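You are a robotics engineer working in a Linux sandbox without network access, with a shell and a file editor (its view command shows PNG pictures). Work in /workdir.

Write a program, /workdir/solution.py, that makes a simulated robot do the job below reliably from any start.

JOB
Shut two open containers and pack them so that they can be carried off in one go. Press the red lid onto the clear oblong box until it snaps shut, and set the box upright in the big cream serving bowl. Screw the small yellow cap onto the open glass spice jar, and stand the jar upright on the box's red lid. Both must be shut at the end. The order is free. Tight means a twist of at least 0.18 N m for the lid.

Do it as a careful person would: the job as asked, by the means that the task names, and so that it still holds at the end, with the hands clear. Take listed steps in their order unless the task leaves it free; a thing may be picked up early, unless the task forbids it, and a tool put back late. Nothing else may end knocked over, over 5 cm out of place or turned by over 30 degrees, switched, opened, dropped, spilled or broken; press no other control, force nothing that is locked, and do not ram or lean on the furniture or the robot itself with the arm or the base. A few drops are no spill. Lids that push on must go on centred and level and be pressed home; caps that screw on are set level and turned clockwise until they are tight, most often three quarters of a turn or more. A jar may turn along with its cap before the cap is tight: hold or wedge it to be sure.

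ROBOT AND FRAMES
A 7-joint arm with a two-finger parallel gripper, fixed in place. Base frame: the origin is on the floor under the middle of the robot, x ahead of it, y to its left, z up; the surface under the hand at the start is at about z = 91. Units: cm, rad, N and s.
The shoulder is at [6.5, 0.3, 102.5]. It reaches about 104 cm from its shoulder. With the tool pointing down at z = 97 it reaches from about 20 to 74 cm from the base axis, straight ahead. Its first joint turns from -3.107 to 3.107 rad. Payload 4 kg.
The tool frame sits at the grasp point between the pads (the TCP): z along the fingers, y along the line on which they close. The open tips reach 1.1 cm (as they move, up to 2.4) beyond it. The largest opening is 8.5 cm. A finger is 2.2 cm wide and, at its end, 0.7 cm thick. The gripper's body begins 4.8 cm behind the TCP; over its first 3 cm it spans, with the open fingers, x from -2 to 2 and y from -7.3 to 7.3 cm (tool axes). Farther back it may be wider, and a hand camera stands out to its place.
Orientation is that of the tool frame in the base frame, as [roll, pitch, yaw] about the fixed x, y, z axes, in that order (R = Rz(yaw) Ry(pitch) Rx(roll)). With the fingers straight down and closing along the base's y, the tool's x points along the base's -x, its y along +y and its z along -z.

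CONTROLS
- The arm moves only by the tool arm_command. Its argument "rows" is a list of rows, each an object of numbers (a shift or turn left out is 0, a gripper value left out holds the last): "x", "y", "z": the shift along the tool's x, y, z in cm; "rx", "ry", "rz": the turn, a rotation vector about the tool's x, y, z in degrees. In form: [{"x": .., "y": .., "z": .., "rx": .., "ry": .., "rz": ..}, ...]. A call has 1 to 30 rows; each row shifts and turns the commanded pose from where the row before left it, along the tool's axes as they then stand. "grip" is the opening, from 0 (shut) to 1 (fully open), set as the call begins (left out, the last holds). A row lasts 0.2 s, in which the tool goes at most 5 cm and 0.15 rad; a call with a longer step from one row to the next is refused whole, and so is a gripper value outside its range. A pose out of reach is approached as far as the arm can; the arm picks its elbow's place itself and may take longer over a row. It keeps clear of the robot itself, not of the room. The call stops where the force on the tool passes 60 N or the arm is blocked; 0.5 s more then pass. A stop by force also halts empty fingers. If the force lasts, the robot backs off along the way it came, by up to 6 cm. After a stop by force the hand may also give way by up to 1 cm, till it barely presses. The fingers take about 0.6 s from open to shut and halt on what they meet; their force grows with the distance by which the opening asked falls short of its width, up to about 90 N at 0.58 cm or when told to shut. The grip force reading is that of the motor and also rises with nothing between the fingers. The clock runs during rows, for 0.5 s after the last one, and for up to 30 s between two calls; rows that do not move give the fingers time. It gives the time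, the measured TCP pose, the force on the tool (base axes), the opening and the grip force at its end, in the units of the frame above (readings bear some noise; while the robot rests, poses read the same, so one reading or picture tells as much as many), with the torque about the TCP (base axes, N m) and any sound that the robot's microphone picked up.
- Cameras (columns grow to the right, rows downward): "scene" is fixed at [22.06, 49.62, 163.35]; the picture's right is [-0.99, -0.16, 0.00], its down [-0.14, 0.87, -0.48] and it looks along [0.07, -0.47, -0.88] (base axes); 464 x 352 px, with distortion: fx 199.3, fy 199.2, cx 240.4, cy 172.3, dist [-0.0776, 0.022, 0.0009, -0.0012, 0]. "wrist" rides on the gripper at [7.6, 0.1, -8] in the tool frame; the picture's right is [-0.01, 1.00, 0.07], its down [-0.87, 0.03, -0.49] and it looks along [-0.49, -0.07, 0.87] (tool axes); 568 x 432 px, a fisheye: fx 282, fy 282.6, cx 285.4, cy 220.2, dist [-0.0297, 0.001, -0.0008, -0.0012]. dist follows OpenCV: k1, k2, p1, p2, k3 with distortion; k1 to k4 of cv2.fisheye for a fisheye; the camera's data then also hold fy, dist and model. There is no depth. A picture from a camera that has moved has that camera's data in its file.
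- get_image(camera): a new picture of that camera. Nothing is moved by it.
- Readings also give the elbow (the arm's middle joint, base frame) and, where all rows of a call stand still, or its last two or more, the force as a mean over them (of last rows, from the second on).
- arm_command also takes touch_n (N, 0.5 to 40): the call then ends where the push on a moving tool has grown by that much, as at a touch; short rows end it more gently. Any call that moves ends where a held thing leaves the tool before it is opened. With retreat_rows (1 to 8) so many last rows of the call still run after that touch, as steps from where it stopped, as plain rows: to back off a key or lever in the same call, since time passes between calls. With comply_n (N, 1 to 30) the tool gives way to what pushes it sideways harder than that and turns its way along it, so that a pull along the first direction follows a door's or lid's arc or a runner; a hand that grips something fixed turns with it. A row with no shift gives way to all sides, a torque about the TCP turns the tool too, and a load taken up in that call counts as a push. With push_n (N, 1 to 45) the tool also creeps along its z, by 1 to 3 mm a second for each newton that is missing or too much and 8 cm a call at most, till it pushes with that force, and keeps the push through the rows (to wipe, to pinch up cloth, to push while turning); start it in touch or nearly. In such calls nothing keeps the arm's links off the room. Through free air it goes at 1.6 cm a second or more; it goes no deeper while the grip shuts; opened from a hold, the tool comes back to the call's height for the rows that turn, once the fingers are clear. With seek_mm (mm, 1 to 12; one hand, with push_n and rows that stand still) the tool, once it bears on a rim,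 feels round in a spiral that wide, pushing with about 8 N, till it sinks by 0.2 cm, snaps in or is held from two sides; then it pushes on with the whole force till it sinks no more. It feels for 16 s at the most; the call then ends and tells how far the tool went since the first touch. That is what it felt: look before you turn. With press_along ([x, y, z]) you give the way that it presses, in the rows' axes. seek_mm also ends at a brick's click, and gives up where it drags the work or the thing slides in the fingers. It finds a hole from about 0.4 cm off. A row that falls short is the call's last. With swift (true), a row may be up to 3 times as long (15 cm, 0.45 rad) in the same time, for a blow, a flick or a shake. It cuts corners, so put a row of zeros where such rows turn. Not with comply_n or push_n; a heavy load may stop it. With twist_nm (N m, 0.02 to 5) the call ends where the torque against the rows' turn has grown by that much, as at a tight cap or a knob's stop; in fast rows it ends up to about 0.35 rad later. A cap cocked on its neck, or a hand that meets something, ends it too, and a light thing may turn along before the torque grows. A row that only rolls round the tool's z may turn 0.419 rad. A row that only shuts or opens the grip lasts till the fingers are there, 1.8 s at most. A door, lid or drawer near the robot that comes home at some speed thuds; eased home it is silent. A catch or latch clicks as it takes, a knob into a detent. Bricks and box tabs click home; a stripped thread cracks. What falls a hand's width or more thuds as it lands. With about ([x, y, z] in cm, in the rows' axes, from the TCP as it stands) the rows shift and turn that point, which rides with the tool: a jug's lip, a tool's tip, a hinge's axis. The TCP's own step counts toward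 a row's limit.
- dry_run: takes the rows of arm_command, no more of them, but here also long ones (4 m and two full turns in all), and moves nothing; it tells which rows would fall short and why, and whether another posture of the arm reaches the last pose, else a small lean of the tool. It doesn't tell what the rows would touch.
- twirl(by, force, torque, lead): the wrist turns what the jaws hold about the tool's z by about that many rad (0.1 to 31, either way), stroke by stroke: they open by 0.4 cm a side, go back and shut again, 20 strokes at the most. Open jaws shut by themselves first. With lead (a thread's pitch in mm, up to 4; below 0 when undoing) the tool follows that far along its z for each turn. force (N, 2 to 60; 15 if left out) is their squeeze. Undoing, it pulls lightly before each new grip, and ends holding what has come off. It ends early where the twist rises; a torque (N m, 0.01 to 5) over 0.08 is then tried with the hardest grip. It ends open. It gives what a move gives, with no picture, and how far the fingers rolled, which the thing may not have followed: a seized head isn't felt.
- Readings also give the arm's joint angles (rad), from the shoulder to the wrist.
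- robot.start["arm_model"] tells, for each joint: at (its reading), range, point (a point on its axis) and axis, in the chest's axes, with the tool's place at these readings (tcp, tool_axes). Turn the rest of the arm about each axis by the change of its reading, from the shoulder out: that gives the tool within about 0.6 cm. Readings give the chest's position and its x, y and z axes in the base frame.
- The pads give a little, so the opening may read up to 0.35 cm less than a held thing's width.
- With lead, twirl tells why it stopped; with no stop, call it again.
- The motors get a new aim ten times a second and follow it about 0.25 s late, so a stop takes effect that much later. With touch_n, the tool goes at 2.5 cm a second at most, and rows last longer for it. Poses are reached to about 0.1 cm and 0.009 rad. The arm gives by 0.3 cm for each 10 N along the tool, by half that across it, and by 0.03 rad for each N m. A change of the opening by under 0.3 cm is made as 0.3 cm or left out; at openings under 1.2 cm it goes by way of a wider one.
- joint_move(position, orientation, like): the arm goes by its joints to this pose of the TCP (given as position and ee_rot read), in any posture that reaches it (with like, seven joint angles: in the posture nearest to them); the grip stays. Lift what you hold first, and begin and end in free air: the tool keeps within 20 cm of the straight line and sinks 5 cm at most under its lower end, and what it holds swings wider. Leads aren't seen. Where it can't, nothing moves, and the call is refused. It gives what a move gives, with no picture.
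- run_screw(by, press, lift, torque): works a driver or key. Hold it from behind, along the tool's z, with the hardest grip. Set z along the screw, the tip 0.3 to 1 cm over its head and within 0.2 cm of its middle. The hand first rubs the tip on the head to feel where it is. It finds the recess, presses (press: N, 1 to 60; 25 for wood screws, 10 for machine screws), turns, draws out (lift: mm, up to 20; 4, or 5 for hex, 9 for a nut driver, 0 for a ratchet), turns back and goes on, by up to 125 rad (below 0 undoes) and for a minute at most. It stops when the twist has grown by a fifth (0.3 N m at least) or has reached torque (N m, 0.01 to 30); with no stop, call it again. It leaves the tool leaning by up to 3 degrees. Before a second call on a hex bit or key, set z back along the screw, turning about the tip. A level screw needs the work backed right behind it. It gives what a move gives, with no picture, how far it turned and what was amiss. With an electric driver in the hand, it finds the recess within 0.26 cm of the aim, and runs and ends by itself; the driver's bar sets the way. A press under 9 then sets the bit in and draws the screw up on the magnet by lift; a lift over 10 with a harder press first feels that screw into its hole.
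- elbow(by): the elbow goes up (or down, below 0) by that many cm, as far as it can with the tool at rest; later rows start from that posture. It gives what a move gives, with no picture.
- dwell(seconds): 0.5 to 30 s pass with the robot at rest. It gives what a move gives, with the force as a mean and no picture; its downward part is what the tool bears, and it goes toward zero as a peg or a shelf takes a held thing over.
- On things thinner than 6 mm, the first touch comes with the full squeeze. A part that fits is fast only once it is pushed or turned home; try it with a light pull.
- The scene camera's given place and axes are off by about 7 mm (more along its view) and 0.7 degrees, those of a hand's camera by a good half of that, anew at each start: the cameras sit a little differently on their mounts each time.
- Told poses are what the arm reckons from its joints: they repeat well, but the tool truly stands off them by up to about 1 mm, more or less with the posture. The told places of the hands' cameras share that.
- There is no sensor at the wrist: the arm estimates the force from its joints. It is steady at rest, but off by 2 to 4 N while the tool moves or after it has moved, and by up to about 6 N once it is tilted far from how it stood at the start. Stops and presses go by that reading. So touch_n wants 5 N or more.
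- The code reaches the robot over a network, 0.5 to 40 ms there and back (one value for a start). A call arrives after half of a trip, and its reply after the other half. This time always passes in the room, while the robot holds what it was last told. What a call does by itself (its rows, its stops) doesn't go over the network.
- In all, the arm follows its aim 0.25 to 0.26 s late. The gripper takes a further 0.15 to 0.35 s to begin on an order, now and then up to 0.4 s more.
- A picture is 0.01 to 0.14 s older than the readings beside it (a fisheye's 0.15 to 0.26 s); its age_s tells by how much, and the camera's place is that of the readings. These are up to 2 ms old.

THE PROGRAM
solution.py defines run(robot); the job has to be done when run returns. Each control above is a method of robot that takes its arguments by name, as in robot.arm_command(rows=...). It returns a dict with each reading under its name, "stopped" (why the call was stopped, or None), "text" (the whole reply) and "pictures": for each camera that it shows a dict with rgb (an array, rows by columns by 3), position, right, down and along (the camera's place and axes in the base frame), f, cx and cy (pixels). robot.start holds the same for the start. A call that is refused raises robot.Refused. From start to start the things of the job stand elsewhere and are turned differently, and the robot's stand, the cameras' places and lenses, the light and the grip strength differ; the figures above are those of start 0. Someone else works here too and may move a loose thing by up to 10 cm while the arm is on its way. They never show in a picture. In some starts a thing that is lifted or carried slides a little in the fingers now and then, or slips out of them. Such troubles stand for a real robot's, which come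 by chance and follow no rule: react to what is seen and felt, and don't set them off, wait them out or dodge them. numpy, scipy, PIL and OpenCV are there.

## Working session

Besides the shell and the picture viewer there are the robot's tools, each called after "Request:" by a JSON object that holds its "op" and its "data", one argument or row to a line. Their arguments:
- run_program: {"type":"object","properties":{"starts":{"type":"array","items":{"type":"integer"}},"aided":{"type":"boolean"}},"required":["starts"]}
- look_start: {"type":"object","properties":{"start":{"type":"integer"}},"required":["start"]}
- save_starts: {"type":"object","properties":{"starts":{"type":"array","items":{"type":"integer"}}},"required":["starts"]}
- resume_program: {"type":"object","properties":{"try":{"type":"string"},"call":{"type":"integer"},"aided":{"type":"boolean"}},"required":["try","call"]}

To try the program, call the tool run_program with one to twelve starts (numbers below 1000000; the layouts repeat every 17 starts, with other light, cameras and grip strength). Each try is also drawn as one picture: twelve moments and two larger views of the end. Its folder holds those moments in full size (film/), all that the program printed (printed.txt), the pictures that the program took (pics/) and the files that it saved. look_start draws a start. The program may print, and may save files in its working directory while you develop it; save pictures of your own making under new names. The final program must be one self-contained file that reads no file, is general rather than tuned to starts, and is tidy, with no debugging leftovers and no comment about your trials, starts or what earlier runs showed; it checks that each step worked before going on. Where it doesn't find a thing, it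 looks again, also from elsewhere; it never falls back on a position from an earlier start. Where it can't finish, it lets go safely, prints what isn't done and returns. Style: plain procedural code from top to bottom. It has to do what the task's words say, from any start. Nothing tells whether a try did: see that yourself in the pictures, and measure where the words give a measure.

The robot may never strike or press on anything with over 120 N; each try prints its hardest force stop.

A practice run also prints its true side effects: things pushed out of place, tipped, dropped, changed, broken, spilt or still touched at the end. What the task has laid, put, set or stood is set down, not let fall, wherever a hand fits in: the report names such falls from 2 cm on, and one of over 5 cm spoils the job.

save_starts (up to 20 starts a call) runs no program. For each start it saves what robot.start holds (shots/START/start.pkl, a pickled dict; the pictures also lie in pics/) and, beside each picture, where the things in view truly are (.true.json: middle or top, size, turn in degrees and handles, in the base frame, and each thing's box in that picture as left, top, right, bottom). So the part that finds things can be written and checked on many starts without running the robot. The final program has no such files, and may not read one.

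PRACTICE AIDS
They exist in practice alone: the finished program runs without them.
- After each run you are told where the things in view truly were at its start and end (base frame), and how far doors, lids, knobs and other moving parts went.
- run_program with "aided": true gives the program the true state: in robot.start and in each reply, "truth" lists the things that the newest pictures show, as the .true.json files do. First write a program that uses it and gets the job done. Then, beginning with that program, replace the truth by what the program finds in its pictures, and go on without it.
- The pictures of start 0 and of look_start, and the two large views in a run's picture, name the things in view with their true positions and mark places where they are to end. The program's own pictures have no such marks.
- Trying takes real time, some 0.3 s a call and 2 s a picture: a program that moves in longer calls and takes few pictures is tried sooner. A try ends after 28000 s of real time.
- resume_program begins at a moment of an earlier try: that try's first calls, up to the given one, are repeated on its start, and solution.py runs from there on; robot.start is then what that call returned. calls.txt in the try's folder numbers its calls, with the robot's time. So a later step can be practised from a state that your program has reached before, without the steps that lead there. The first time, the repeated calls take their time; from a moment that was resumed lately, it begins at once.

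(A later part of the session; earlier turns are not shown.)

```bash
cd /workdir && wc -l src/*.py && cat src/1_head.py src/3_motion.py
```

```text
  148 src/1_head.py
  313 src/2_vision.py
  186 src/3_motion.py
  162 src/4_look.py
  258 src/5_job.py
  173 src/6_jar.py
   78 src/7_box.py
   89 src/9_run.py
 1407 total
"""Shut the food box and the spice jar, then stack bowl, box and jar.

Lengths are in cm and angles in degrees.
A thing's pose is [x, y, z of its top, yaw, roll, pitch, extra half length, extra half width].
A hand pose is the pair (TCP, tool axes). A hold is a hand pose in the held thing's own axes,
with the opening to come with and the width to be gripped.
Once shut, the box goes by its lid and the jar by its cap, which are easier to see.
"""
from collections import namedtuple
from itertools import groupby, product

import cv2
import numpy as np
from scipy.optimize import differential_evolution, least_squares
from scipy.spatial.transform import Rotation
from scipy.stats import theilslopes

UP = np.array([0.0, 0.0, 1.0])
SHOULDER = np.array([6.5, 0.3, 102.5])
UPPER_ARM, FOREARM, HAND = 42.1, 31.4, 31.0
FULL_OPENING = 8.5

# Outlines as half length, half width and corner radius; heights of the tops over the counter.
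SHAPE = {"lid": (8.42, 4.86, 2.95), "box": (7.85, 4.22, 2.35), "cap": (1.85, 1.85, 1.85),
         "jar": (1.6, 1.6, 1.6), "bowl": (12.4, 12.4, 12.4)}
HEIGHT = {"lid": 2.68, "box": 6.05, "cap": 1.8, "jar": 10.0, "bowl": 9.9}
SHUT_BOX, SHUT_JAR = 6.76, 10.35
BOX_IN_BOWL = 2.35          # how high over the counter the bowl's wall bears the box
SKIRT, TAB = 1.68, 1.0      # depth of the lid's skirt, and of its two end tabs below that
RIM, RECESS = 1.2, 0.37     # width of the lid's raised rim, and depth of the flat inside it
FLOOR = 0.35                # height of the box's floor
FLANGE = 0.45               # how far the box's bright flange lies under its top
SPICE = 3.0                 # how far under the jar's lip the spice shows
TIPPED = 15                 # a thing that leans more than this has fallen over
TALLEST = 19                # clutter is mapped up to this height

Hold = namedtuple("Hold", "place axes opening width")

arm = {}       # the newest readings, and what the hand holds
things = {}    # each thing's pose
tall = {}      # each thing's present height from foot to top
world = {}     # the counter's height and edge, the clutter on it, and the camera's mount


class Trouble(Exception):
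    """A step did not work."""


# ---------------------------------------------------------------- geometry

def turned(axis, angle):
    return Rotation.from_rotvec(np.asarray(axis, float) * np.radians(angle)).as_matrix()


def heading(angle):
    return np.array([np.cos(np.radians(angle)), np.sin(np.radians(angle)), 0.0])


def bearing(vector):
    return np.degrees(np.arctan2(vector[1], vector[0]))


def wrap(angle, period=360.0):
    return (angle + period / 2) % period - period / 2


def apart(a, b):
    """The level distance between places."""
    return np.linalg.norm(a[..., :2] - b[..., :2], axis=-1)


def upright(place, top, yaw=0.0):
    return np.r_[place[:2], top, yaw, 0, 0, 0, 0]


def axes_of(pose):
    return Rotation.from_euler("xyz", [pose[4], pose[5], pose[3]], degrees=True).as_matrix()


def pose_from(top, axes):
    roll, pitch, yaw = Rotation.from_matrix(axes).as_euler("xyz", degrees=True)
    return np.r_[top, yaw, roll, pitch, 0, 0]


def tilt_of(pose):
    return np.degrees(np.arccos(min(axes_of(pose)[2, 2], 1.0)))


def pointing(yaw, lean=0.0):
    """Tool axes with the camera towards yaw and the fingers down, or leaning that way."""
    return turned(UP, yaw) @ turned((0, 1, 0), -lean) @ np.diag([1.0, -1.0, -1.0])


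def hand_on(pose, hold, lift=0.0):
    """Where the hand is when it has this hold on a thing at this pose."""
    axes = axes_of(pose)
    return pose[:3] + axes @ hold.place + lift * UP, axes @ hold.axes


def hold_of(pose):
    """The hold that the hand, as it stands, has on a thing at this pose."""
    axes = axes_of(pose)
    return arm["hold"]._replace(place=(arm["tcp"] - pose[:3]) @ axes, axes=axes.T @ arm["tool"])


def held_pose(tcp, tool):
    """Where the held thing is when the hand is here."""
    axes = tool @ arm["hold"].axes.T
    return pose_from(tcp - axes @ arm["hold"].place, axes)


def tip_reach(width):
    """How far the finger tips stand beyond the TCP at this opening."""
    return np.sqrt(5.75 ** 2 - (width / 2 - 0.55) ** 2) - 3.38


def ring(kind, count=72):
    """Evenly spaced points and outward normals of a thing's outline, in its own axes."""
    a, b, r = SHAPE[kind]
    angle = np.radians(np.arange(0.25, 361, 0.5))
    normal = np.c_[np.cos(angle), np.sin(angle)]
    dense = np.sign(normal) * [a - r, b - r] + r * normal
    run = np.r_[0, np.cumsum(np.linalg.norm(np.diff(dense, axis=0), axis=1))]
    at = np.linspace(0, run[720], count, endpoint=False)
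    x, y, nx, ny = (np.interp(at, run, column) for column in np.c_[dense, normal].T)
    return np.c_[x, y, 0 * x], np.c_[nx, ny, 0 * x]


def shell(kind, pose):
    """Points all over a thing's outer wall."""
    points, normals = ring(kind, 12 if kind in ("cap", "jar") else 48)
    flare = {"bowl": 0.1, "lid": 0.1, "jar": 0.55}.get(kind, 0.3)
    taper = {"bowl": 7.0, "box": 1.2, "lid": 0.2 * tall[kind]}.get(kind, 0.0)
    rings = [points + (flare - taper * share ** 3) * normals - share * tall[kind] * UP
             for share in np.linspace(0, 1, 6)]
    return pose[:3] + np.vstack(rings) @ axes_of(pose).T


def outside_of(kind, pose, points):
    """How far points lie outside a thing's outline, seen along its axis."""
    a, b, r = SHAPE[kind]
    over = np.abs((points - pose[:3]) @ axes_of(pose))[..., :2] - [a - r, b - r]
    return np.linalg.norm(np.maximum(over, 0), axis=-1) + np.minimum(over.max(-1), 0) - r


def from_edge(points):
    """How far points lie behind the counter's front edge."""
    return points[..., 0] - np.polyval(world["edge"], points[..., 1])


# ---------------------------------------------------------------- reach and room

def posture(tcp, tool):
    """The arm's stretch, the wrist's bend and the hand's roll at this hand pose, with the elbow up."""
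    wrist = tcp - HAND * tool[:, 2] - SHOULDER
    stretch = np.linalg.norm(wrist)
    kink = np.arccos(np.clip((stretch ** 2 + FOREARM ** 2 - UPPER_ARM ** 2) / (2 * FOREARM * stretch), -1, 1))
    forearm = turned(heading(bearing(wrist) + 90), np.degrees(kink)) @ wrist / stretch @ tool
    return stretch, np.degrees(np.arccos(forearm[2])), bearing(forearm)


def strain(tcp, tool):
    """0 where the arm reaches with ease, 1 near its limits, and growing fast beyond them."""
    stretch, bend, roll = posture(tcp, tool)
    return max((stretch - 68) / 4, (bend - 105) / 8, (25 - bend) / 10, (abs(roll) - 110) / 40, 0) ** 4


def obstacles(*without):
    return np.vstack([world["clutter"]] + [shell(k, pose) for k, pose in things.items() if k not in without])


def hand_boxes(width):
    """The low and high corners of boxes round the fingers, their links, the housing with the camera, and the wrist."""
    half = width / 2
    low = np.array([(-1.1, -half - 1.4, -2), (-2, -max(half + 3.3, 5), -7.5), (-5.7, -4.2, -17), (-4.5, -4.5, -30)])
    return low, np.c_[(1.1, 2, 10.3, 4.5), -low[:, 1], (tip_reach(width), tip_reach(width) - 3.2, -7.5, -17)]


def room(tcp, tool, width, points):
    """How far the hand stays from these points."""
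    local = ((points[apart(points, tcp) < 30] - tcp) @ tool)[:, None]
    return np.linalg.norm(local - np.clip(local, *hand_boxes(width)), axis=2).min(initial=9.0)


def headroom(tcp, tool, width):
    """How far the hand, but for its fingers, stays over the counter."""
    low, high = hand_boxes(width)
    return tcp[2] + np.minimum(low * tool[2], high * tool[2]).sum(1)[1:].min() - world["counter"]


def room_for(kind, pose, points):
    """How far a thing at this pose stays from these points."""
    beyond = np.abs((points - pose[:3]) @ axes_of(pose)[:, 2] + tall[kind] / 2) - tall[kind] / 2
    return np.hypot(np.maximum(outside_of(kind, pose, points) - 0.4, 0), 1.5 * np.maximum(beyond, 0)).min(initial=9.0)


def crowding(gap):
    return max(3.0 - gap, 0) ** 3 / 4


def crowded(tcp, tool, points):
    """What speaks against the hand and its load being here, among these points."""
    cost = crowding(room(tcp, tool, arm["width"], points))
    if arm["held"]:
        load = held_pose(tcp, tool)
        cost += crowding(room_for(arm["held"], load, points)) + 0.1 * max(5 - from_edge(load), 0)
    return cost


def awkwardness(pose, hold, points, lift):
    """What speaks against coming down from this height to this hold on a thing."""
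    hands = [hand_on(pose, hold, height) for height in (0, lift)]
    gap = min(room(*hand, hold.opening, points) for hand in hands)
    return strain(*hands[1]) + crowding(gap) + crowding(2 * headroom(*hands[0], hold.opening) - 1) + 10 * hands[0][1][2, 1] ** 2


def within_reach(tcp, tool):
    """The hand pose drawn in towards the robot as far as need be."""
    while posture(tcp, tool)[0] > 71.5 and apart(tcp, SHOULDER) > 20:
        tcp = tcp - 0.25 * heading(bearing(tcp - SHOULDER))
    return tcp, tool


def swing(start, goal, step, bow=0.0):
    """Hand poses that ease from start to goal round the robot, without winding the wrist past its stop."""
    ends = np.array([(bearing(tcp - SHOULDER), apart(tcp, SHOULDER), tcp[2]) for tcp, _ in (start, goal)])
    yaws = [end[0] + wrap(bearing(tool[:, 1]) + 90 - end[0]) for end, (_, tool) in zip(ends, (start, goal))]
    spin = yaws[1] - yaws[0]
    rest = Rotation.from_matrix(start[1].T @ turned(UP, -spin) @ goal[1]).as_rotvec(degrees=True)
    length = 1.15 * np.linalg.norm(goal[0] - start[0]) + 2 * abs(bow)
    count = int(max(length / step, (abs(spin) + np.linalg.norm(rest)) / 6.3)) + 1
    even = np.arange(1, count + 1) / count
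    poses = []
    for share in 0.5 * even + 0.25 * (1 - np.cos(np.pi * even)):
        angle, radius, height = ends[0] + share * (ends[1] - ends[0])
        place = SHOULDER + (radius + bow * np.sin(np.pi * share)) * heading(angle)
        poses.append((np.r_[place[:2], height], turned(UP, share * spin) @ start[1] @ turned(rest, share)))
    return poses


def route(goal):
    """A low way to the goal that keeps the hand and its load clear, and the load over the counter."""
    start, held = (arm["tcp"], arm["tool"]), arm["held"]
    points, step = obstacles(held), 2.0 if held else 3.2
    lowest = min(start[0][2], goal[0][2])
    lifts = np.arange(1.5, max(world["counter"] + TALLEST + 12 - lowest, 2), 1.5)
    best, least = None, np.inf
    for cost, lift, bow in sorted((0.2 * lift + 0.1 * abs(bow), lift, bow) for lift in lifts for bow in (0, -5, -10, 5)):
        if cost >= least:
            break
        first, last = (within_reach(np.r_[tcp[:2], max(tcp[2], lowest + lift)], tool) for tcp, tool in (start, goal))
        poses = swing(start, first, step) + swing(first, last, step, bow) + swing(last, goal, step)
        for tcp, tool in poses:
            stretch, bend, _ = posture(tcp, tool)
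            cost += crowded(tcp, tool, points) + 5 * max(stretch - 72, 0) + max(bend - 116, 0)
            if cost >= least:
                break
        if cost < least:
            best, least = poses, cost
    return best


# ---------------------------------------------------------------- moving

def read(reply):
    arm.update(tcp=np.array(reply["position"], float), tool=Rotation.from_euler("xyz", reply["ee_rot"]).as_matrix(),
               width=min(reply["width"], FULL_OPENING), push=reply["wrist_force"][2],
               roll=np.degrees(reply["joint angles"][6]))
    dev_reply(reply) #D
    return reply


def follow(robot, poses, **options):
    """Move through hand poses, one row each. Tells whether a touch that was asked for ended the move."""
    rows, tcp, tool = [], arm["tcp"], arm["tool"]
    for next_tcp, next_tool in poses:
        turn = Rotation.from_matrix(tool.T @ next_tool).as_rotvec(degrees=True)
        rows.append(dict(zip(("x", "y", "z", "rx", "ry", "rz"), np.r_[(next_tcp - tcp) @ tool, turn].tolist())))
        tcp, tool = next_tcp, next_tool
    for first in range(0, len(rows), 30):
        stopped = read(robot.arm_command(rows=rows[first:first + 30], **options))["stopped"]
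        if stopped and "touch_n" in options and "asked" in stopped:
            return True
        if stopped:
            raise Trouble(stopped)
    return False


def glide(robot, tcp, tool=None, step=1.0, **options):
    """Move in a straight line."""
    turn = np.zeros(3) if tool is None else Rotation.from_matrix(arm["tool"].T @ tool).as_rotvec(degrees=True)
    count = int(max(np.linalg.norm(tcp - arm["tcp"]) / step, np.linalg.norm(turn) / min(8 * step, 8))) + 1
    return follow(robot, [(arm["tcp"] + share * (tcp - arm["tcp"]), arm["tool"] @ turned(turn, share))
                          for share in np.arange(1, count + 1) / count], **options)


def settle(robot, tcp, tool, within):
    """Move to a hand pose nearby and correct what the joints' friction leaves of the way."""
    glide(robot, tcp, tool, 0.5)
    for _ in range(20):
        if np.all(np.abs(tcp - arm["tcp"]) <= within):
            break
        if arm["push"] > 12:
            raise Trouble("something is in the hand's way")
        glide(robot, arm["tcp"] + 0.8 * (tcp - arm["tcp"]))


def travel(robot, tcp, tool):
    for _ in range(2):
        follow(robot, route((tcp, tool)) + [(tcp, tool)])
        if np.linalg.norm(tcp - arm["tcp"]) < 1 and np.trace(tool.T @ arm["tool"]) > 2.995:
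            return
    raise Trouble("the arm fell short of its aim")


def rise(robot, height, step=1.0):
    glide(robot, *within_reach(arm["tcp"] + height * UP, arm["tool"]), step)


def feel(robot, way, step=0.06, force=5):
    """Go this way slowly till something bears the hand, and tell whether it did."""
    return glide(robot, arm["tcp"] + way, step=step, touch_n=force)


def ease_off(robot):
    """Take back a push, so that the hand does not plunge when it lets go."""
    for _ in range(8):
        if arm["push"] < 5:
            break
        read(robot.arm_command(rows=[{"z": -0.035 * arm["push"]}] * 2))


def set_opening(robot, width):
    read(robot.arm_command(rows=[{}], grip=float(np.clip(width / FULL_OPENING, 0, 1))))
```

```bash
cd /workdir && cat src/4_look.py src/5_job.py
```

```text
# ---------------------------------------------------------------- looking

AREA = ((35, -62), (86, 55))
# The hand's bearing and distance from the shoulder, its lean and its turn for each picture of the counter.
SURVEY = ((36, 44, 17, 0), (12, 44, 17, 0), (-12, 44, 17, 0), (-36, 44, 17, 0), (-36, 58, 17, -65),
          (-8, 58, 17, -65), (-24, 68, 30, 0), (-2, 68, 30, 0), (-4, 58, 17, 65), (26, 58, 17, 65))
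SLACK = {"lid": (2, 2, 2, 10, 5, 5, 0.2, 0.2), "box": (1, 1, 0, 5, 0, 0, 0.2, 0.2), "cap": (2, 2, 0, 0, 0, 0, 0.1, 0.1),
         "jar": (0.5, 0.5, 0, 0, 0, 0, 0, 0), "bowl": (2, 2, 1, 0, 0, 0, 0.4, 0.4)}
LEAST_SCORE = {"lid": 0.15, "box": 0.4, "cap": 0.3, "jar": 0.28, "bowl": 0.55}
LEAST_SHARE = {"lid": 0.75, "box": 0.5, "cap": 0.4, "jar": 0.4, "bowl": 0.6}


def snap(robot):
    load = shell(arm["held"], held_pose(arm["tcp"], arm["tool"])) if arm["held"] else None
    picture = robot.get_image(camera="wrist")["pictures"]["wrist"]
    dev_picture(picture, load) #D
    return make_view(picture, arm["tcp"], arm["tool"], arm["width"], load)


def leaning(angle, lean, turn):
    return pointing(angle, lean) @ turned(UP, -turn)


def unwind(robot):
    """Bring the arm high over the counter into a posture with the elbow up and the wrist in mid range."""
    rise(robot, max(world["counter"] + 30 - arm["tcp"][2], 0), 3.0)
    angle = bearing(arm["tcp"] - SHOULDER)
    place = np.r_[(SHOULDER + 42 * heading(angle))[:2], world["counter"] + 30]
    read(robot.joint_move(position=place.tolist(), like=[float(np.radians(angle)), 0.3, 0, 1.3, 0, 1.5, 0],
                          orientation=Rotation.from_matrix(pointing(angle, 15)).as_euler("xyz").tolist()))


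def survey(robot, shift=0):
    """Pictures of the whole counter."""
    unwind(robot)
    views = []
    for angle, radius, lean, turn in SURVEY:
        place = SHOULDER + radius * heading(angle + shift)
        travel(robot, np.r_[place[:2], world["counter"] + 28], leaning(angle + shift, lean, turn))
        views.append(snap(robot))
    return views


def look_at(robot, kind, turn):
    """A picture from close above a thing, aimed past whatever the hand holds."""
    target, points = things[kind][:3] - tall[kind] / 2 * axes_of(things[kind])[:, 2], obstacles(arm["held"])
    angle, lowest = bearing(target - SHOULDER), max(world["counter"] + 22.5, things[kind][2] + 11 + SHAPE[kind][0] / 2)
    eye, sight = np.array([8.0, 0.0, -8.0]), np.array([-0.42 if kind == "jar" else -0.16, 0.0, 1.0])
    if arm["held"]:
        lowest += tall[arm["held"]]
        sight[:2] = 0, -0.11 * ((held_pose(arm["tcp"], arm["tool"])[:3] - arm["tcp"]) @ arm["tool"])[1]
    options = []
    for height, lean in product(lowest + np.arange(0, 12, 2), range(0, 60, 3)):
        tool = leaning(angle, lean, turn)
        tcp = target - tool @ (eye + sight * (target[2] - height - tool[2] @ eye) / (tool[2] @ sight))
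        options.append((0.05 * height + 0.02 * lean + strain(tcp, tool) + crowded(tcp, tool, points), tcp, tool))
    travel(robot, *min(options, key=lambda option: option[0])[1:])
    return snap(robot)


def taken_places(kind):
    """Places where a pale or brown thing can't be, as another thing stands there."""
    return [(things["bowl"], SHAPE["bowl"][0])] if kind in ("box", "jar") else []


def refine(kind, pose, views):
    """The thing's exact pose near this rough one, or None if its outline isn't there."""
    spans = (1.5, 0.9, 0.5, 0.3) if kind == "lid" else (0.7, 0.5, 0.3)
    found, _, share = fit({kind: pose}, {kind: SLACK[kind]}, views, spans)
    dev_pose("refine share %.2f" % share[kind], kind, found[kind]) #D
    return found[kind] if share[kind] > LEAST_SHARE[kind] else None


def seek(kind, views, low, high, ruled_out=()):
    """The best match for a thing between two corners, at any height at which it may have come to rest."""
    heights = {"lid": (2.7, 5, 7, 9.5, 12), "cap": (1.8, 4, 6, 8, 10.4, 13, 16, 19)}.get(kind, [HEIGHT[kind]])
    skip = taken_places(kind) + list(ruled_out)
    return max((search(kind, views, low, high, world["counter"] + height, skip) for height in heights),
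               key=lambda match: match[1])


def spot(kind, views):
    """The thing's pose if the pictures show it anywhere near where it is expected, or None."""
    guess = things[kind]
    pose, score = seek(kind, views, guess[:2] - 14, guess[:2] + 14)
    print("   spot", kind, round(score, 2)) #D
    if score < LEAST_SCORE[kind]:
        return None
    if kind in ("lid", "cap"):
        pose = fit_tumbled(kind, pose, views)
        if pose is None or tilt_of(pose) > TIPPED:
            return pose
        if kind == "cap" or tilt_of(pose) < 5:
            pose = upright(pose, guess[2] if abs(pose[2] - guess[2]) < 1 else pose[2], pose[3])
    return refine(kind, pose, views)


def locate(robot, kind):
    """Look closely at a thing from two sides. Where it isn't found, survey the counter anew."""
    ruled_out, overview = [], []
    for attempt in range(5):
        turn = (70 if arm["roll"] > 0 else -70) * (1 - 0.08 * attempt)
        guess, pose = things[kind], spot(kind, [look_at(robot, kind, turn), look_at(robot, kind, -turn)])
        if pose is None:
            print("TROUBLE lost sight of", kind, DEV["truth"].get(kind)) #D
            if attempt > 1: raise SystemExit #D
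            overview = survey(robot, 6 * (-1) ** attempt)
            things[kind] = seek(kind, overview, *AREA, ruled_out)[0]
            ruled_out.append((things[kind], 5))
        else:
            things[kind] = pose if tilt_of(pose) > 2.5 else upright(pose, pose[2], pose[3])
            if tilt_of(pose) > 5: print("CHECK tilted", kind, pose[:3], round(tilt_of(pose)), DEV["truth"].get(kind)) #D
        if overview:
            map_counter(overview)
        if pose is not None and apart(pose, guess) < 4:
            return things[kind]
    raise Trouble(f"the {kind} is nowhere to be seen")


def still_there(kind, view):
    """Whether this picture shows the thing where it was last seen."""
    known = things[kind]
    if kind == "jar":
        there = search(kind, [view], known[:2] - 0.6, known[:2] + 0.7, known[2])[1] > LEAST_SCORE[kind]
    else:
        pose = refine(kind, known, [view])
        there = pose is not None and apart(pose, known) < 0.6 and abs(wrap(pose[3] - known[3])) < 2.5
    if there != dev_unmoved(kind) and DEV["truth"] or not there: print("CHECK", there, kind, "truly unmoved" if dev_unmoved(kind) else "truly moved") #D
    return there


def take_stock(robot):
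    """Find the things, the counter and the clutter, and how the camera sits on the hand."""
    for shift in (0, 6, -6):
        views = survey(robot, shift)
        rough = {kind: search(kind, views, *AREA, world["counter"] + HEIGHT[kind])[0] for kind in ("lid", "cap", "bowl")}
        slack = {kind: (2, 2, 2, SLACK[kind][3], 0, 0, *SLACK[kind][6:]) for kind in rough}
        found, mount, share = fit(rough, slack, views, (1.5, 0.9, 0.5, 0.3), (0.4, 0.4, 0.4, 0.5, 0.5, 0.5))
        if share["lid"] > 0.7:
            things.update(found)
            world.update(mount=mount, counter=found["lid"][2] - HEIGHT["lid"])
            for kind in ("box", "jar"):
                things[kind] = search(kind, views, *AREA, world["counter"] + HEIGHT[kind], taken_places(kind))[0]
            map_counter(views)
            set_counter(world["counter"])
            for kind in things: dev_pose("survey", kind, things[kind]) #D
            for kind in ("jar", "box"):
                locate(robot, kind)
            return
    raise Trouble("the lid is nowhere to be seen")


def set_counter(height):
    """Take over a better measure of the counter's height."""
    change = height - world["counter"]
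    world["counter"] = height
    world["mount"][2] -= change
    world["clutter"][:, 2] += change
    for kind, pose in things.items():
        pose[2] = height + tall[kind]


# ---------------------------------------------------------------- taking and putting

HOVER = 2.0
SQUEEZE = 0.2


def by_cap(lean=0.0, depth=0.9, camera=1):
    """A hold on the cap, this far under its top, with the camera over the leaning hand or under it."""
    tool = pointing(90 - 90 * camera, camera * lean)
    return Hold(-depth * UP - 1.65 * tool[:, 2], tool, 6.0, 3.85)


def by_body(lean=0.0):
    """A hold on the glass jar, with its top clear of the gripper's links."""
    return Hold(-(3.1 + lean / 50) * UP, pointing(0, lean), 7.5, 4.25)


BY_CAP = by_cap()


def holds_on(kind):
    """The holds by which a thing can be carried, each with what speaks against it."""
    if kind == "lid":
        across, height = RIM / 2 - SHAPE["lid"][1], tip_reach(0) - RECESS + 0.06
        return [(0.3 * abs(along), Hold(np.array([along, across, height]), pointing(yaw), 2.5, RIM))
                for along in (0, -2, 2) for yaw in (0, 180)]
    if kind == "box":
        walls = (((0, -4.1, -0.3), 0), ((7.7, 0, -0.3), 90))
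        return [(0.01 * (lean + yaw), Hold(np.array(place), pointing(yaw + turn, lean), 3.0, 0.6))
                for place, yaw in walls for turn in (0, 180) for lean in (0, 15, 30)]
    if tall[kind] == HEIGHT["cap"]:
        return [(0.04 * abs(lean), by_cap(lean, 0.9 - 0.011 * abs(lean))) for lean in (0, -18, 18, 50)]
    holds = [(0.01 * abs(lean - 30), by_body(lean)) for lean in range(15, 91, 15)]
    return holds + [(2.0, by_cap(lean)) for lean in (0, 30, 60, 90) if kind == "cap"]


def handiest(pose, every, hold, points, lift=HOVER):
    """Of a thing's like-looking turns, the one that suits this hold best, with what speaks against it."""
    options = []
    for turn in range(0, 360, every):
        alike = pose_from(pose[:3], axes_of(pose) @ turned(UP, turn))
        roll = posture(*hand_on(alike, hold))[2]
        options.append((awkwardness(alike, hold, points, lift) + 0.002 * abs(roll), alike))
    return min(options, key=lambda option: option[0])


def choose(kind, goal, support=None):
    """What speaks against the best hold by which to bring a thing to its goal, that hold, and both poses turned to suit."""
    every, options = 180 if kind in ("lid", "box") else 15, []
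    for cost, hold in holds_on(kind):
        taking, start = handiest(things[kind], every, hold, obstacles(kind))
        putting, end = handiest(goal, every if support else 15, hold, obstacles(kind, support), 2 * HOVER)
        options.append((cost + taking + putting, hold, start, end))
    print("   choose", kind, [round(float(o[0]), 1) for o in options]) #D
    return min(options, key=lambda option: option[0])


def close_on(robot, kind, hold):
    """Grip firmly enough to carry the thing, but not with all force."""
    if kind != "lid":
        set_opening(robot, 0)
        if abs(arm["width"] - hold.width) > 0.35:
            raise Trouble(f"the fingers missed the {kind}")
        hold = hold._replace(width=arm["width"])
        set_opening(robot, hold.width + 0.4)
    set_opening(robot, hold.width - SQUEEZE)
    arm.update(held=kind, hold=hold, taken_from=things[kind].copy())
    print("   gripped", kind, hold.width, arm["width"], DEV["reply"]["grasp_force"]) #D
    check_hold()


def gripping():
    return arm["width"] > arm["hold"].width - 0.6 * SQUEEZE


def check_hold():
    if not gripping():
        raise Trouble(f"the {arm['held']} slipped out of the fingers")


def fingertip(place, *without):
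    """Tool axes, as near to upright as the arm reaches, with which to press on a place."""
    above, options = upright(place, place[2] + tip_reach(0), bearing(arm["tool"][:, 0])), []
    for lean in (0, 6, 12, 20):
        hold = Hold(np.zeros(3), pointing(0, lean), 0.0, 0.0)
        cost, pose = handiest(above, 15, hold, obstacles(*without))
        options.append((cost + 0.1 * lean, hand_on(pose, hold)[1]))
    return min(options, key=lambda option: option[0])[1]


def touch_top(robot, kind, tool=None):
    """Touch the middle of the lid or the cap with shut fingers, and tell its height over the counter."""
    pose, normal = things[kind], axes_of(things[kind])[:, 2]
    tool = fingertip(pose, kind, "box") if tool is None else tool
    tcp = pose[:3] - tip_reach(0) * tool[:, 2] + (1.1 * abs(normal @ tool[:, 0]) - RECESS * (kind == "lid")) * normal
    set_opening(robot, 0)
    travel(robot, tcp + (HOVER + RECESS) * normal, tool)
    if kind == "lid" and not still_there(kind, snap(robot)):
        raise Trouble("the lid has moved")
    settle(robot, tcp + 1.2 * normal, tool, 0.15)
    if not feel(robot, -2.6 * normal):
        raise Trouble(f"the {kind} was not felt")
    pose[:3] += normal * (normal @ (arm["tcp"] - tcp))
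    dev_state("touch %s %.2f" % (kind, pose[2] - world["counter"])) #D
    return pose[2] - world["counter"]


def pinch_rim(robot, hold):
    """Take the lid by its raised rim. The rim is so low that its height is felt first."""
    touch_top(robot, "lid", hand_on(things["lid"], hold)[1])
    tcp, tool = hand_on(things["lid"], hold)
    glide(robot, arm["tcp"] - 1.2 * tool[:, 2])
    set_opening(robot, hold.opening)
    settle(robot, tcp - tool[:, 2], tool, 0.1)
    settle(robot, tcp, tool, (0.12, 0.12, 0.03))
    close_on(robot, "lid", hold)


def clear_of(hold):
    """How far the hand has to be drawn back for its fingers to be clear of the thing."""
    return min((tip_reach(0) - hold.place[2] + 1.0) / max(-hold.axes[2, 2], 0.1), 7.5)


def reach_round(robot, kind, hold):
    """Come down on a thing with open fingers."""
    set_opening(robot, hold.opening)
    tcp, tool = hand_on(things[kind], hold)
    travel(robot, tcp - clear_of(hold) * tool[:, 2], tool)
    if tilt_of(things[kind]) < TIPPED and not still_there(kind, snap(robot)):
        raise Trouble(f"the {kind} has moved")
    if glide(robot, tcp, tool, 0.45, touch_n=10):
        raise Trouble(f"the hand met something on its way to the {kind}")
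    settle(robot, tcp, tool, 0.1)


def release(robot):
    """Open the fingers and draw them back."""
    ease_off(robot)
    pose = held_pose(arm["tcp"], arm["tool"])
    things[arm["held"]], arm["held"] = upright(pose, pose[2], pose[3]), None
    set_opening(robot, arm["hold"].opening)
    glide(robot, *within_reach(arm["tcp"] - clear_of(arm["hold"]) * arm["tool"][:, 2], arm["tool"]))
    dev_state("released") #D


def see_hold(view):
    """Measure how the lid or the cap has slid and swung in the fingers."""
    kind, hold = arm["held"], arm["hold"]
    view = dict(view, open=open_sight(view, arm["tcp"], arm["width"], None))
    pose = held_pose(arm["tcp"], arm["tool"])
    slack = (1, 1, 0.3, 1, 3, 3, 0, 0) if kind == "lid" else (0.2, 0.2, 1, 0, 1, 1, 0, 0)
    found, _, share = fit({kind: pose}, {kind: slack}, [view], (1.5, 0.9, 0.5, 0.3))
    dev_pose("in hand share %.2f" % share[kind], kind, found[kind]); dev_pose("   expected", kind, pose) #D
    if share[kind] < 0.5:
        raise Trouble(f"the {kind} does not sit right in the fingers")
    found[kind][3] = pose[3]
    seen = hold_of(found[kind])
    if kind == "lid":
        arm["hold"] = seen._replace(place=np.r_[seen.place[0], hold.place[1:]])
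    else:
        arm["hold"] = hold._replace(place=np.r_[hold.place[:2], seen.place[2]])


def carry(robot, pose, lift=0.0):
    if np.linalg.norm(arm["tcp"] - hand_on(arm["taken_from"], arm["hold"])[0]) < 0.5:
        rise(robot, 0.8, 0.4)
    travel(robot, *hand_on(pose, arm["hold"], lift))
    check_hold()


def carry_over(robot, kind, pose_over):
    """Carry the held thing to its pose over another, following that one if it has been moved meanwhile."""
    for _ in range(3):
        carry(robot, pose_over())
        view = snap(robot)
        if still_there(kind, view):
            return view
        yaw = things[kind][3]
        pose = locate(robot, kind)
        things[kind] = upright(pose, pose[2], yaw + wrap(pose[3] - yaw, 180))
    raise Trouble(f"the {kind} keeps moving")


def lower(robot, goal):
    """Lower the held thing over its goal till it stands."""
    tcp, tool = hand_on(goal, arm["hold"])
    settle(robot, *within_reach(np.r_[tcp[:2], arm["tcp"][2]], tool), 0.1)
    if not feel(robot, tcp - 2.2 * UP - arm["tcp"], 0.15, 10):
        raise Trouble(f"nothing bears the {arm['held']}")
    dev_state("down") #D
    check_hold()


def put_down(robot, goal):
    kind = arm["held"]
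    if tilt_of(held_pose(arm["tcp"], arm["tool"])) > TIPPED:
        rise(robot, max(hand_on(goal, arm["hold"], HOVER)[0][2] - arm["tcp"][2], HOVER))
    carry(robot, goal, HOVER)
    lower(robot, goal)
    release(robot)
    things[kind] = goal


def let_go(robot):
    """After trouble, put back what is still held, or note where it fell, and draw the hand clear."""
    read(robot.dwell(seconds=1))
    ease_off(robot)
    kind = arm["held"]
    if kind and gripping():
        rise(robot, HOVER, 0.4)
        put_down(robot, handiest(handy_place(kind, arm["taken_from"]), 15, arm["hold"], obstacles(kind))[1])
        return
    if kind:
        pose = held_pose(arm["tcp"], arm["tool"])
        things[kind], arm["held"] = upright(pose, world["counter"] + tall[kind], pose[3]), None
    set_opening(robot, arm["width"] + 1.5)
    glide(robot, *within_reach(arm["tcp"] - 3 * arm["tool"][:, 2], arm["tool"]), 0.5)


def spot_cost(kind, places):
    """What speaks against working on a thing at these places: reach, the counter's edge and things nearby."""
    points = obstacles(kind)
    needed = SHAPE[kind][0] + np.where(points[:, 2] > world["counter"] + tall[kind] + 1, 10, 6)
    lack = np.array([(needed - apart(points, place)).max() for place in places])
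    return np.maximum([lack, apart(places, SHOULDER) - 56, SHAPE[kind][0] + 5 - from_edge(places)], 0).sum(0)


def handy_place(kind, near):
    """The thing's pose at the nearest place with room to work on it."""
    places = world["bare"][::3]
    place = places[np.argmin(spot_cost(kind, places) + 0.1 * apart(places, near))]
    return upright(place, world["counter"] + tall[kind], near[3])


def bring(robot, kind, goals):
    """Carry a thing to the easiest of these poses, each given with what speaks against it."""
    options = [(cost, *choose(kind, goal)) for cost, goal in goals]
    hold, things[kind], goal = min(options, key=lambda option: option[0] + option[1])[2:]
    reach_round(robot, kind, hold)
    close_on(robot, kind, hold)
    put_down(robot, goal)


def make_handy(robot, kind):
    bring(robot, kind, [(0, handy_place(kind, things[kind]))])
    locate(robot, kind)


def feel_counter(robot):
    """Learn the counter's exact height by touching the lid that stands on it."""
    locate(robot, "lid")
    height = touch_top(robot, "lid")
    rise(robot, HOVER)
    if abs(height - HEIGHT["lid"]) > 0.8:
        raise Trouble("the lid is not as high as it looks")
    set_counter(things["lid"][2] - HEIGHT["lid"])
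```

```bash
cd /workdir && cat src/6_jar.py src/7_box.py src/9_run.py
```

```text
# ---------------------------------------------------------------- the jar

PROP = 39    # the jar's lean when it lies crosswise in the open box


def on_side(standing):
    """Poses in which the cap, or the capped jar, lies at this place, each with what speaks against it."""
    middle = np.r_[standing[:2], world["counter"] + 2.05]
    turns = [turned(UP, bearing(middle - SHOULDER) + side) @ turned((0, 1, 0), 89) for side in (90, -90)]
    return [(3.0, pose_from(middle + tall["cap"] / 2 * axes[:, 2], axes)) for axes in turns]


def find_cap(robot):
    """Find the cap, or the capped jar, set it upright if it has fallen over, and feel how high its top is."""
    for _ in range(4):
        if tilt_of(locate(robot, "cap")) < TIPPED:
            height = touch_top(robot, "cap")
            rise(robot, HOVER)
            if height > HEIGHT["cap"] - 0.35:
                return height
            things["cap"][2] = world["counter"] + HEIGHT["cap"]
            bring(robot, "cap", on_side(handy_place("cap", things["cap"])))
            mouth, axes = things["cap"][:3], axes_of(things["cap"])
            things["cap"] = pose_from(mouth - HEIGHT["cap"] * axes[:, 2], axes @ turned((1, 0, 0), 180))
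        standing = handy_place("cap", things["cap"])
        bring(robot, "cap", [(0, standing)] + on_side(standing))
    raise Trouble("the cap does not stay upright")


def centre(robot, kind, hold):
    """Grip a round thing twice, crosswise if there is room, which tells exactly where its middle is."""
    points, options = obstacles(kind), []
    turns = [upright(things[kind], things[kind][2], yaw) for yaw in range(0, 450, 15)]
    costs = [awkwardness(pose, hold, points, HOVER) + 0.001 * abs(posture(*hand_on(pose, hold))[2]) for pose in turns]
    for first, steps in product(range(24), (6, 4, 3, 0)):
        options.append((max(costs[first:first + steps + 1]) + 0.1 * (6 - steps) ** 2, first, 15 * steps))
    cost, first, angle = min(options)
    print("centre cost", kind, round(cost, 2), angle) #D
    pose = things[kind] = turns[first]
    reach_round(robot, kind, hold)
    for turn in sorted({0, angle}):
        arm["held"], hold = None, hold._replace(axes=pointing(turn))
        set_opening(robot, hold.opening)
        settle(robot, *hand_on(pose, hold), 0.08)
        close_on(robot, kind, hold)
        jaws = arm["tool"][:, 1]
        pose[:3] += jaws * (jaws @ (arm["tcp"] - pose[:3]))
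    dev_pose("centred", kind, pose) #D
    arm["hold"] = hold_of(pose)


def lay_cap(robot):
    """Set the cap level onto the jar's neck."""
    if find_cap(robot) > HEIGHT["jar"]:
        make_handy(robot, "cap")
    if spot_cost("jar", locate(robot, "jar")[None, :3])[0] > 2:
        make_handy(robot, "jar")
    centre(robot, "jar", by_body())
    release(robot)
    centre(robot, "cap", BY_CAP)
    on_lip = upright(things["jar"], world["counter"] + HEIGHT["jar"] + HEIGHT["cap"])
    on_lip = handiest(on_lip, 15, arm["hold"], obstacles("jar", "cap"))[1]
    carry(robot, on_lip, HOVER)
    see_hold(snap(robot))
    settle(robot, *hand_on(on_lip, arm["hold"], 0.4), (0.04, 0.04, 0.15))
    if not feel(robot, -2.4 * UP):
        raise Trouble("the jar is not under the cap")
    dev_state("cap touch") #D
    if held_pose(arm["tcp"], arm["tool"])[2] > on_lip[2] - 0.6:
        read(robot.arm_command(rows=[{}] * 2, push_n=10, seek_mm=4))
        dev_state("CHECK seek") #D
    check_hold()
    if held_pose(arm["tcp"], arm["tool"])[2] > on_lip[2] - 0.6:
        raise Trouble("the cap does not go onto the neck")
    release(robot)
    tall["cap"] = SHUT_JAR
    del things["jar"]


def free_sweep():
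    """The yaws, from first to last, through which the hand can turn the cap clockwise where it is."""
    tcp, points = hand_on(things["cap"], BY_CAP)[0], obstacles("cap")
    yaws = bearing(tcp - SHOULDER) + np.arange(110, -111, -10)
    free = [room(tcp, pointing(yaw), BY_CAP.opening, points) > 2 for yaw in yaws]
    runs = [[yaw for yaw, _ in run] for clear, run in groupby(zip(yaws, free), lambda pair: pair[1]) if clear]
    return max(runs, key=len, default=[])


def screw_down(robot):
    """Run the cap down its thread, pressing the jar on the counter so that it stands still."""
    loose = find_cap(robot)
    if apart(things["cap"], SHOULDER) > 62 or len(free_sweep()) < 7:
        make_handy(robot, "cap")
    yaws = free_sweep()
    if len(yaws) < 4:
        raise Trouble("there is no room to turn the cap")
    things["cap"][3] = yaws[0]
    reach_round(robot, "cap", BY_CAP)
    for stroke in range(int(np.ceil(400 / (yaws[0] - yaws[-1])))):
        tcp, arm["held"] = arm["tcp"], None
        set_opening(robot, BY_CAP.opening)
        follow(robot, swing((tcp, arm["tool"]), (tcp, pointing(yaws[0])), 2))
        settle(robot, tcp, pointing(yaws[0]), 0.07)
        close_on(robot, "cap", BY_CAP)
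        set_opening(robot, 0)
        read(robot.arm_command(rows=[{"rz": 10.0}] * (len(yaws) - 1), push_n=30 if stroke else 18, twist_nm=0.5))
        dev_state("stroke") #D
        ease_off(robot)
    release(robot)
    if touch_top(robot, "cap") > max(SHUT_JAR + 0.12, loose - 0.15):
        raise Trouble("the cap has not run down its thread")
    rise(robot, HOVER)


def in_box(side, lean, turn=0.0, lift=0.8):
    """The capped jar's pose over the box's floor, leaning towards one of its long sides."""
    yaw = things["box"][3] + side
    axes = turned(UP, yaw) @ turned((0, 1, 0), lean) @ turned(UP, turn)
    foot = np.r_[things["box"][:2], world["counter"] + FLOOR + lift + 2.12 * np.sin(np.radians(lean))]
    return pose_from(foot - 0.05 * lean * heading(yaw) + SHUT_JAR * axes[:, 2], axes)


def choose_wedging():
    """The best hold for wedging the jar in the box, the jar's pose turned to suit, and the side to lean it to."""
    options, points = [], obstacles("cap")
    for lean, camera in product((30, 20, 10), (1, -1)):
        hold = by_cap(lean, 0.95, camera)
        taking, start = handiest(things["cap"], 15, hold, points)
        for side in (90, -90):
            poses = in_box(side, 0, 0, HEIGHT["box"] - 1), in_box(side, PROP, 15), in_box(side, PROP, -15)
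            wedging = sum(awkwardness(pose, hold._replace(opening=hold.width), obstacles("cap", "box"), HOVER) for pose in poses)
            options.append((taking + wedging - 0.02 * lean, hold, start, side))
    print("   choose wedging", [round(float(o[0]), 1) for o in options]) #D
    return min(options, key=lambda option: option[0])[1:]


def twist_wedged(robot, side, twist):
    """Press the jar into the box and turn the cap. Tells whether the twist grew by as much as asked."""
    hold = arm["hold"]
    glide(robot, *hand_on(in_box(side, PROP, 15), hold), 0.5)
    read(robot.arm_command(rows=[{}] * 10, push_n=42, press_along=(-UP @ arm["tool"]).tolist()))
    dev_state("wedged") #D
    clockwise = dict(zip(("rx", "ry", "rz"), (-UP @ hold.axes).tolist()))
    reply = read(robot.arm_command(rows=[clockwise] * 30, about=((-UP - hold.place) @ hold.axes).tolist(), twist_nm=twist))
    print("CHECK twist", twist, (reply["stopped"] or "no stop")[:34], reply.get("heard") or ""); dev_state("twisted") #D
    check_hold()
    ease_off(robot)
    rise(robot, 0.8)
    return "torque grew" in str(reply["stopped"]) and arm["width"] < hold.width + 0.15


def tighten(robot):
    """Glass slides too easily on the counter, so for the last twist the jar is wedged in the open box,
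    with its foot against one side and its body on the other's rim. The arm's own friction counts as
    up to 0.2 N m of twist, so that much more is asked for than the 0.18 N m that make the cap tight."""
    find_cap(robot)
    find_box(robot)
    hold, things["cap"], side = choose_wedging()
    reach_round(robot, "cap", hold)
    close_on(robot, "cap", hold)
    carry_over(robot, "box", lambda: in_box(side, 0, 0, HEIGHT["box"] + 1))
    if glide(robot, *hand_on(in_box(side, 0), arm["hold"]), 0.5, touch_n=12):
        raise Trouble("the jar does not go into the box")
    set_opening(robot, 0)
    leans = [hand_on(in_box(side, lean), arm["hold"]) for lean in np.linspace(0, PROP, 14)]
    follow(robot, leans)
    world["tight"] = any(twist_wedged(robot, side, twist) for twist in (0.55, 0.48, 0.42, 0.38))
    glide(robot, *leans[-1], 0.5)
    follow(robot, leans[::-1])
    rise(robot, HEIGHT["box"])
    put_down(robot, handiest(handy_place("cap", arm["taken_from"]), 15, hold, obstacles("cap"))[1])


# ---------------------------------------------------------------- the box

# The lid's way onto the box: along, across, its top over the box's, roll and pitch. The lid has hardly any play,
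# so first an end tab and then one side of the skirt hook over the light box and draw it into line.
SEATING = np.array([(0.7, 0.4, 3.7, 0, 4), (0.7, 0.4, 2.65, 0, 4), (-0.2, 0.4, 2.65, 0, 4), (-0.55, 0.4, 2.25, 0, 0),
                    (-0.45, 0.75, 1.9, -8, 0), (-0.45, -0.15, 1.9, -8, 0), (-0.45, -0.55, 1.05, 0, 0)])


def over_box(along, across, height, roll=0.0, pitch=0.0):
    box = things["box"]
    return np.r_[box[:3] + axes_of(box) @ (along, across, height), box[3], roll, pitch, 0, 0]


def beside_box():
    """A pose of the lid from which the camera sees the box past it."""
    for across in (4.5, 3.5, 2.5, 1.5):
        pose = over_box(0, across, 4.4, 8)
        if room_for("lid", pose, obstacles("lid", "box")) > 1.5:
            break
    return pose


def find_box(robot):
    if apart(locate(robot, "box"), SHOULDER) > 61:
        make_handy(robot, "box")


def lay_lid(robot):
    hold, things["lid"], goal = choose("lid", over_box(0, 0, 1), "box")[1:]
    things["box"][3] = goal[3]
    pinch_rim(robot, hold)
    for _ in range(3):
        see_hold(carry_over(robot, "box", beside_box))
        side = -np.sign(axes_of(things["box"])[:, 1] @ (things["box"][:3] - SHOULDER))
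        stages = SEATING * (1, side, 1, side, 1)
        settle(robot, *hand_on(over_box(*stages[0]), arm["hold"]), 0.08)
        path = np.vstack([np.linspace(a, b, 6)[1:] for a, b in zip(stages, stages[1:])])
        caught = follow(robot, [hand_on(over_box(*stage), arm["hold"]) for stage in path], touch_n=12)
        dev_fit(caught) #D
        check_hold()
        if not caught:
            release(robot)
            things["box"][:2], things["lid"][2] = things["lid"][:2], world["counter"] + SHUT_BOX
            return
        rise(robot, over_box(*stages[0])[2] - held_pose(arm["tcp"], arm["tool"])[2], 0.4)
    raise Trouble("the lid does not go onto the box")


def lid_lies_right(robot):
    """Whether the lid lies level with its skirt down round the box. The fingers stay on it if it does."""
    if abs(things["lid"][2] - world["counter"] - SHUT_BOX) > 1 or tilt_of(things["lid"]) > 2:
        return False
    if abs(touch_top(robot, "lid") - SHUT_BOX) < 0.38:
        return True
    rise(robot, HOVER)
    return False


def shut_box(robot):
    if apart(locate(robot, "lid"), things["box"]) > 12:
        find_box(robot)
    if not lid_lies_right(robot):
        lay_lid(robot)
        if not lid_lies_right(robot):
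            raise Trouble("the lid lies askew on the box")
    for force in (25, 45, 45):
        reply = read(robot.arm_command(rows=[{}] * 8, push_n=force, press_along=(-UP @ arm["tool"]).tolist()))
        dev_state("pressed") #D
        if "snap" in str(reply.get("heard")):
            break
    else:
        raise Trouble("the lid did not snap shut")
    tall["lid"], things["lid"][2] = SHUT_BOX, world["counter"] + SHUT_BOX
    del things["box"]
    ease_off(robot)
    rise(robot, HOVER)


# ---------------------------------------------------------------- packing

def level_box(robot, top):
    """The box swivels in the round bowl: press the high side of its rim down."""
    points, normals = ring("lid")
    axes = axes_of(things["lid"])
    spokes = (points - RIM / 2 * normals) @ axes.T
    place = things["lid"][:3] + spokes[np.argmax(spokes[:, 2] / np.linalg.norm(spokes, axis=1))]
    tool = fingertip(place, "lid")
    set_opening(robot, 0)
    travel(robot, place - tip_reach(0) * tool[:, 2] + HOVER * UP, tool)
    feel(robot, (top - place[2] - HOVER) * UP, 0.15, 15)
    rise(robot, HOVER)


def stow_box(robot):
    top = world["counter"] + BOX_IN_BOWL + SHUT_BOX
    if apart(locate(robot, "bowl"), locate(robot, "lid")) > 2.5:
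        hold, things["lid"], goal = choose("lid", upright(things["bowl"], top))[1:]
        pinch_rim(robot, hold)
        see_hold(carry_over(robot, "bowl", lambda: upright(things["bowl"], top + 3.0, goal[3])))
        settle(robot, *hand_on(upright(things["bowl"], top + 1.7, goal[3]), arm["hold"]), 0.1)
        feel(robot, -1.5 * UP, 0.15, 10)
        dev_state("down") #D
        release(robot)
        locate(robot, "lid")
    for _ in range(3):
        if tilt_of(things["lid"]) > 3:
            print("CHECK level", tilt_of(things["lid"])) #D
            level_box(robot, top)
            locate(robot, "lid")
    if abs(things["lid"][2] - top) > 1 or tilt_of(things["lid"]) > 7:
        raise Trouble("the box does not stand upright in the bowl")


def jar_stowed(robot):
    jar, lid = locate(robot, "cap"), things["lid"]
    return apart(jar, lid) < 2 and tilt_of(jar) < TIPPED and jar[2] > lid[2] + SHUT_JAR - 2


def stow_jar(robot):
    if jar_stowed(robot):
        return
    if tilt_of(things["cap"]) > TIPPED or apart(things["cap"], things["bowl"]) < SHAPE["bowl"][0]:
        find_cap(robot)
        stow_box(robot)
    top = things["lid"][2] - RECESS + SHUT_JAR
    hold, things["cap"], goal = choose("cap", upright(things["lid"], top), "lid")[1:]
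    reach_round(robot, "cap", hold)
    close_on(robot, "cap", hold)
    carry_over(robot, "lid", lambda: upright(things["lid"], top + 3.0, goal[3]))
    lower(robot, upright(things["lid"], top, goal[3]))
    release(robot)
    if not jar_stowed(robot):
        raise Trouble("the jar does not stand on the lid")


STEPS = ((take_stock, "find the things"), (feel_counter, "feel the counter's height"),
         (lay_cap, "set the cap on the jar"), (screw_down, "screw the cap down"), (tighten, "tighten the cap"),
         (shut_box, "shut the box"), (stow_box, "set the box in the bowl"), (stow_jar, "stand the jar on the box"))


def succeeds(robot, step):
    try:
        step(robot)
        return True
    except (Trouble, robot.Refused) as trouble:
        print("TROUBLE", step.__name__, trouble); dev_state("trouble") #D
        return False


def run(robot):
    arm.update(held=None)
    tall.update(HEIGHT)
    world.update(counter=91.0, mount=np.zeros(6), clutter=np.zeros((0, 3)), tight=False)
    read(robot.start)
    steps, failures = list(STEPS), 0
    while steps and failures < 6:
        if succeeds(robot, steps[0][0]):
            steps, failures = steps[1:], 0
        else:
            failures += 1
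            if not any(succeeds(robot, let_go) for _ in range(3)):
                break
    succeeds(robot, unwind)
    undone = [name for step, name in STEPS if (step, name) in steps or step is tighten and not world["tight"]]
    print("Not done: " + ", ".join(undone) if undone else "Done.")
```

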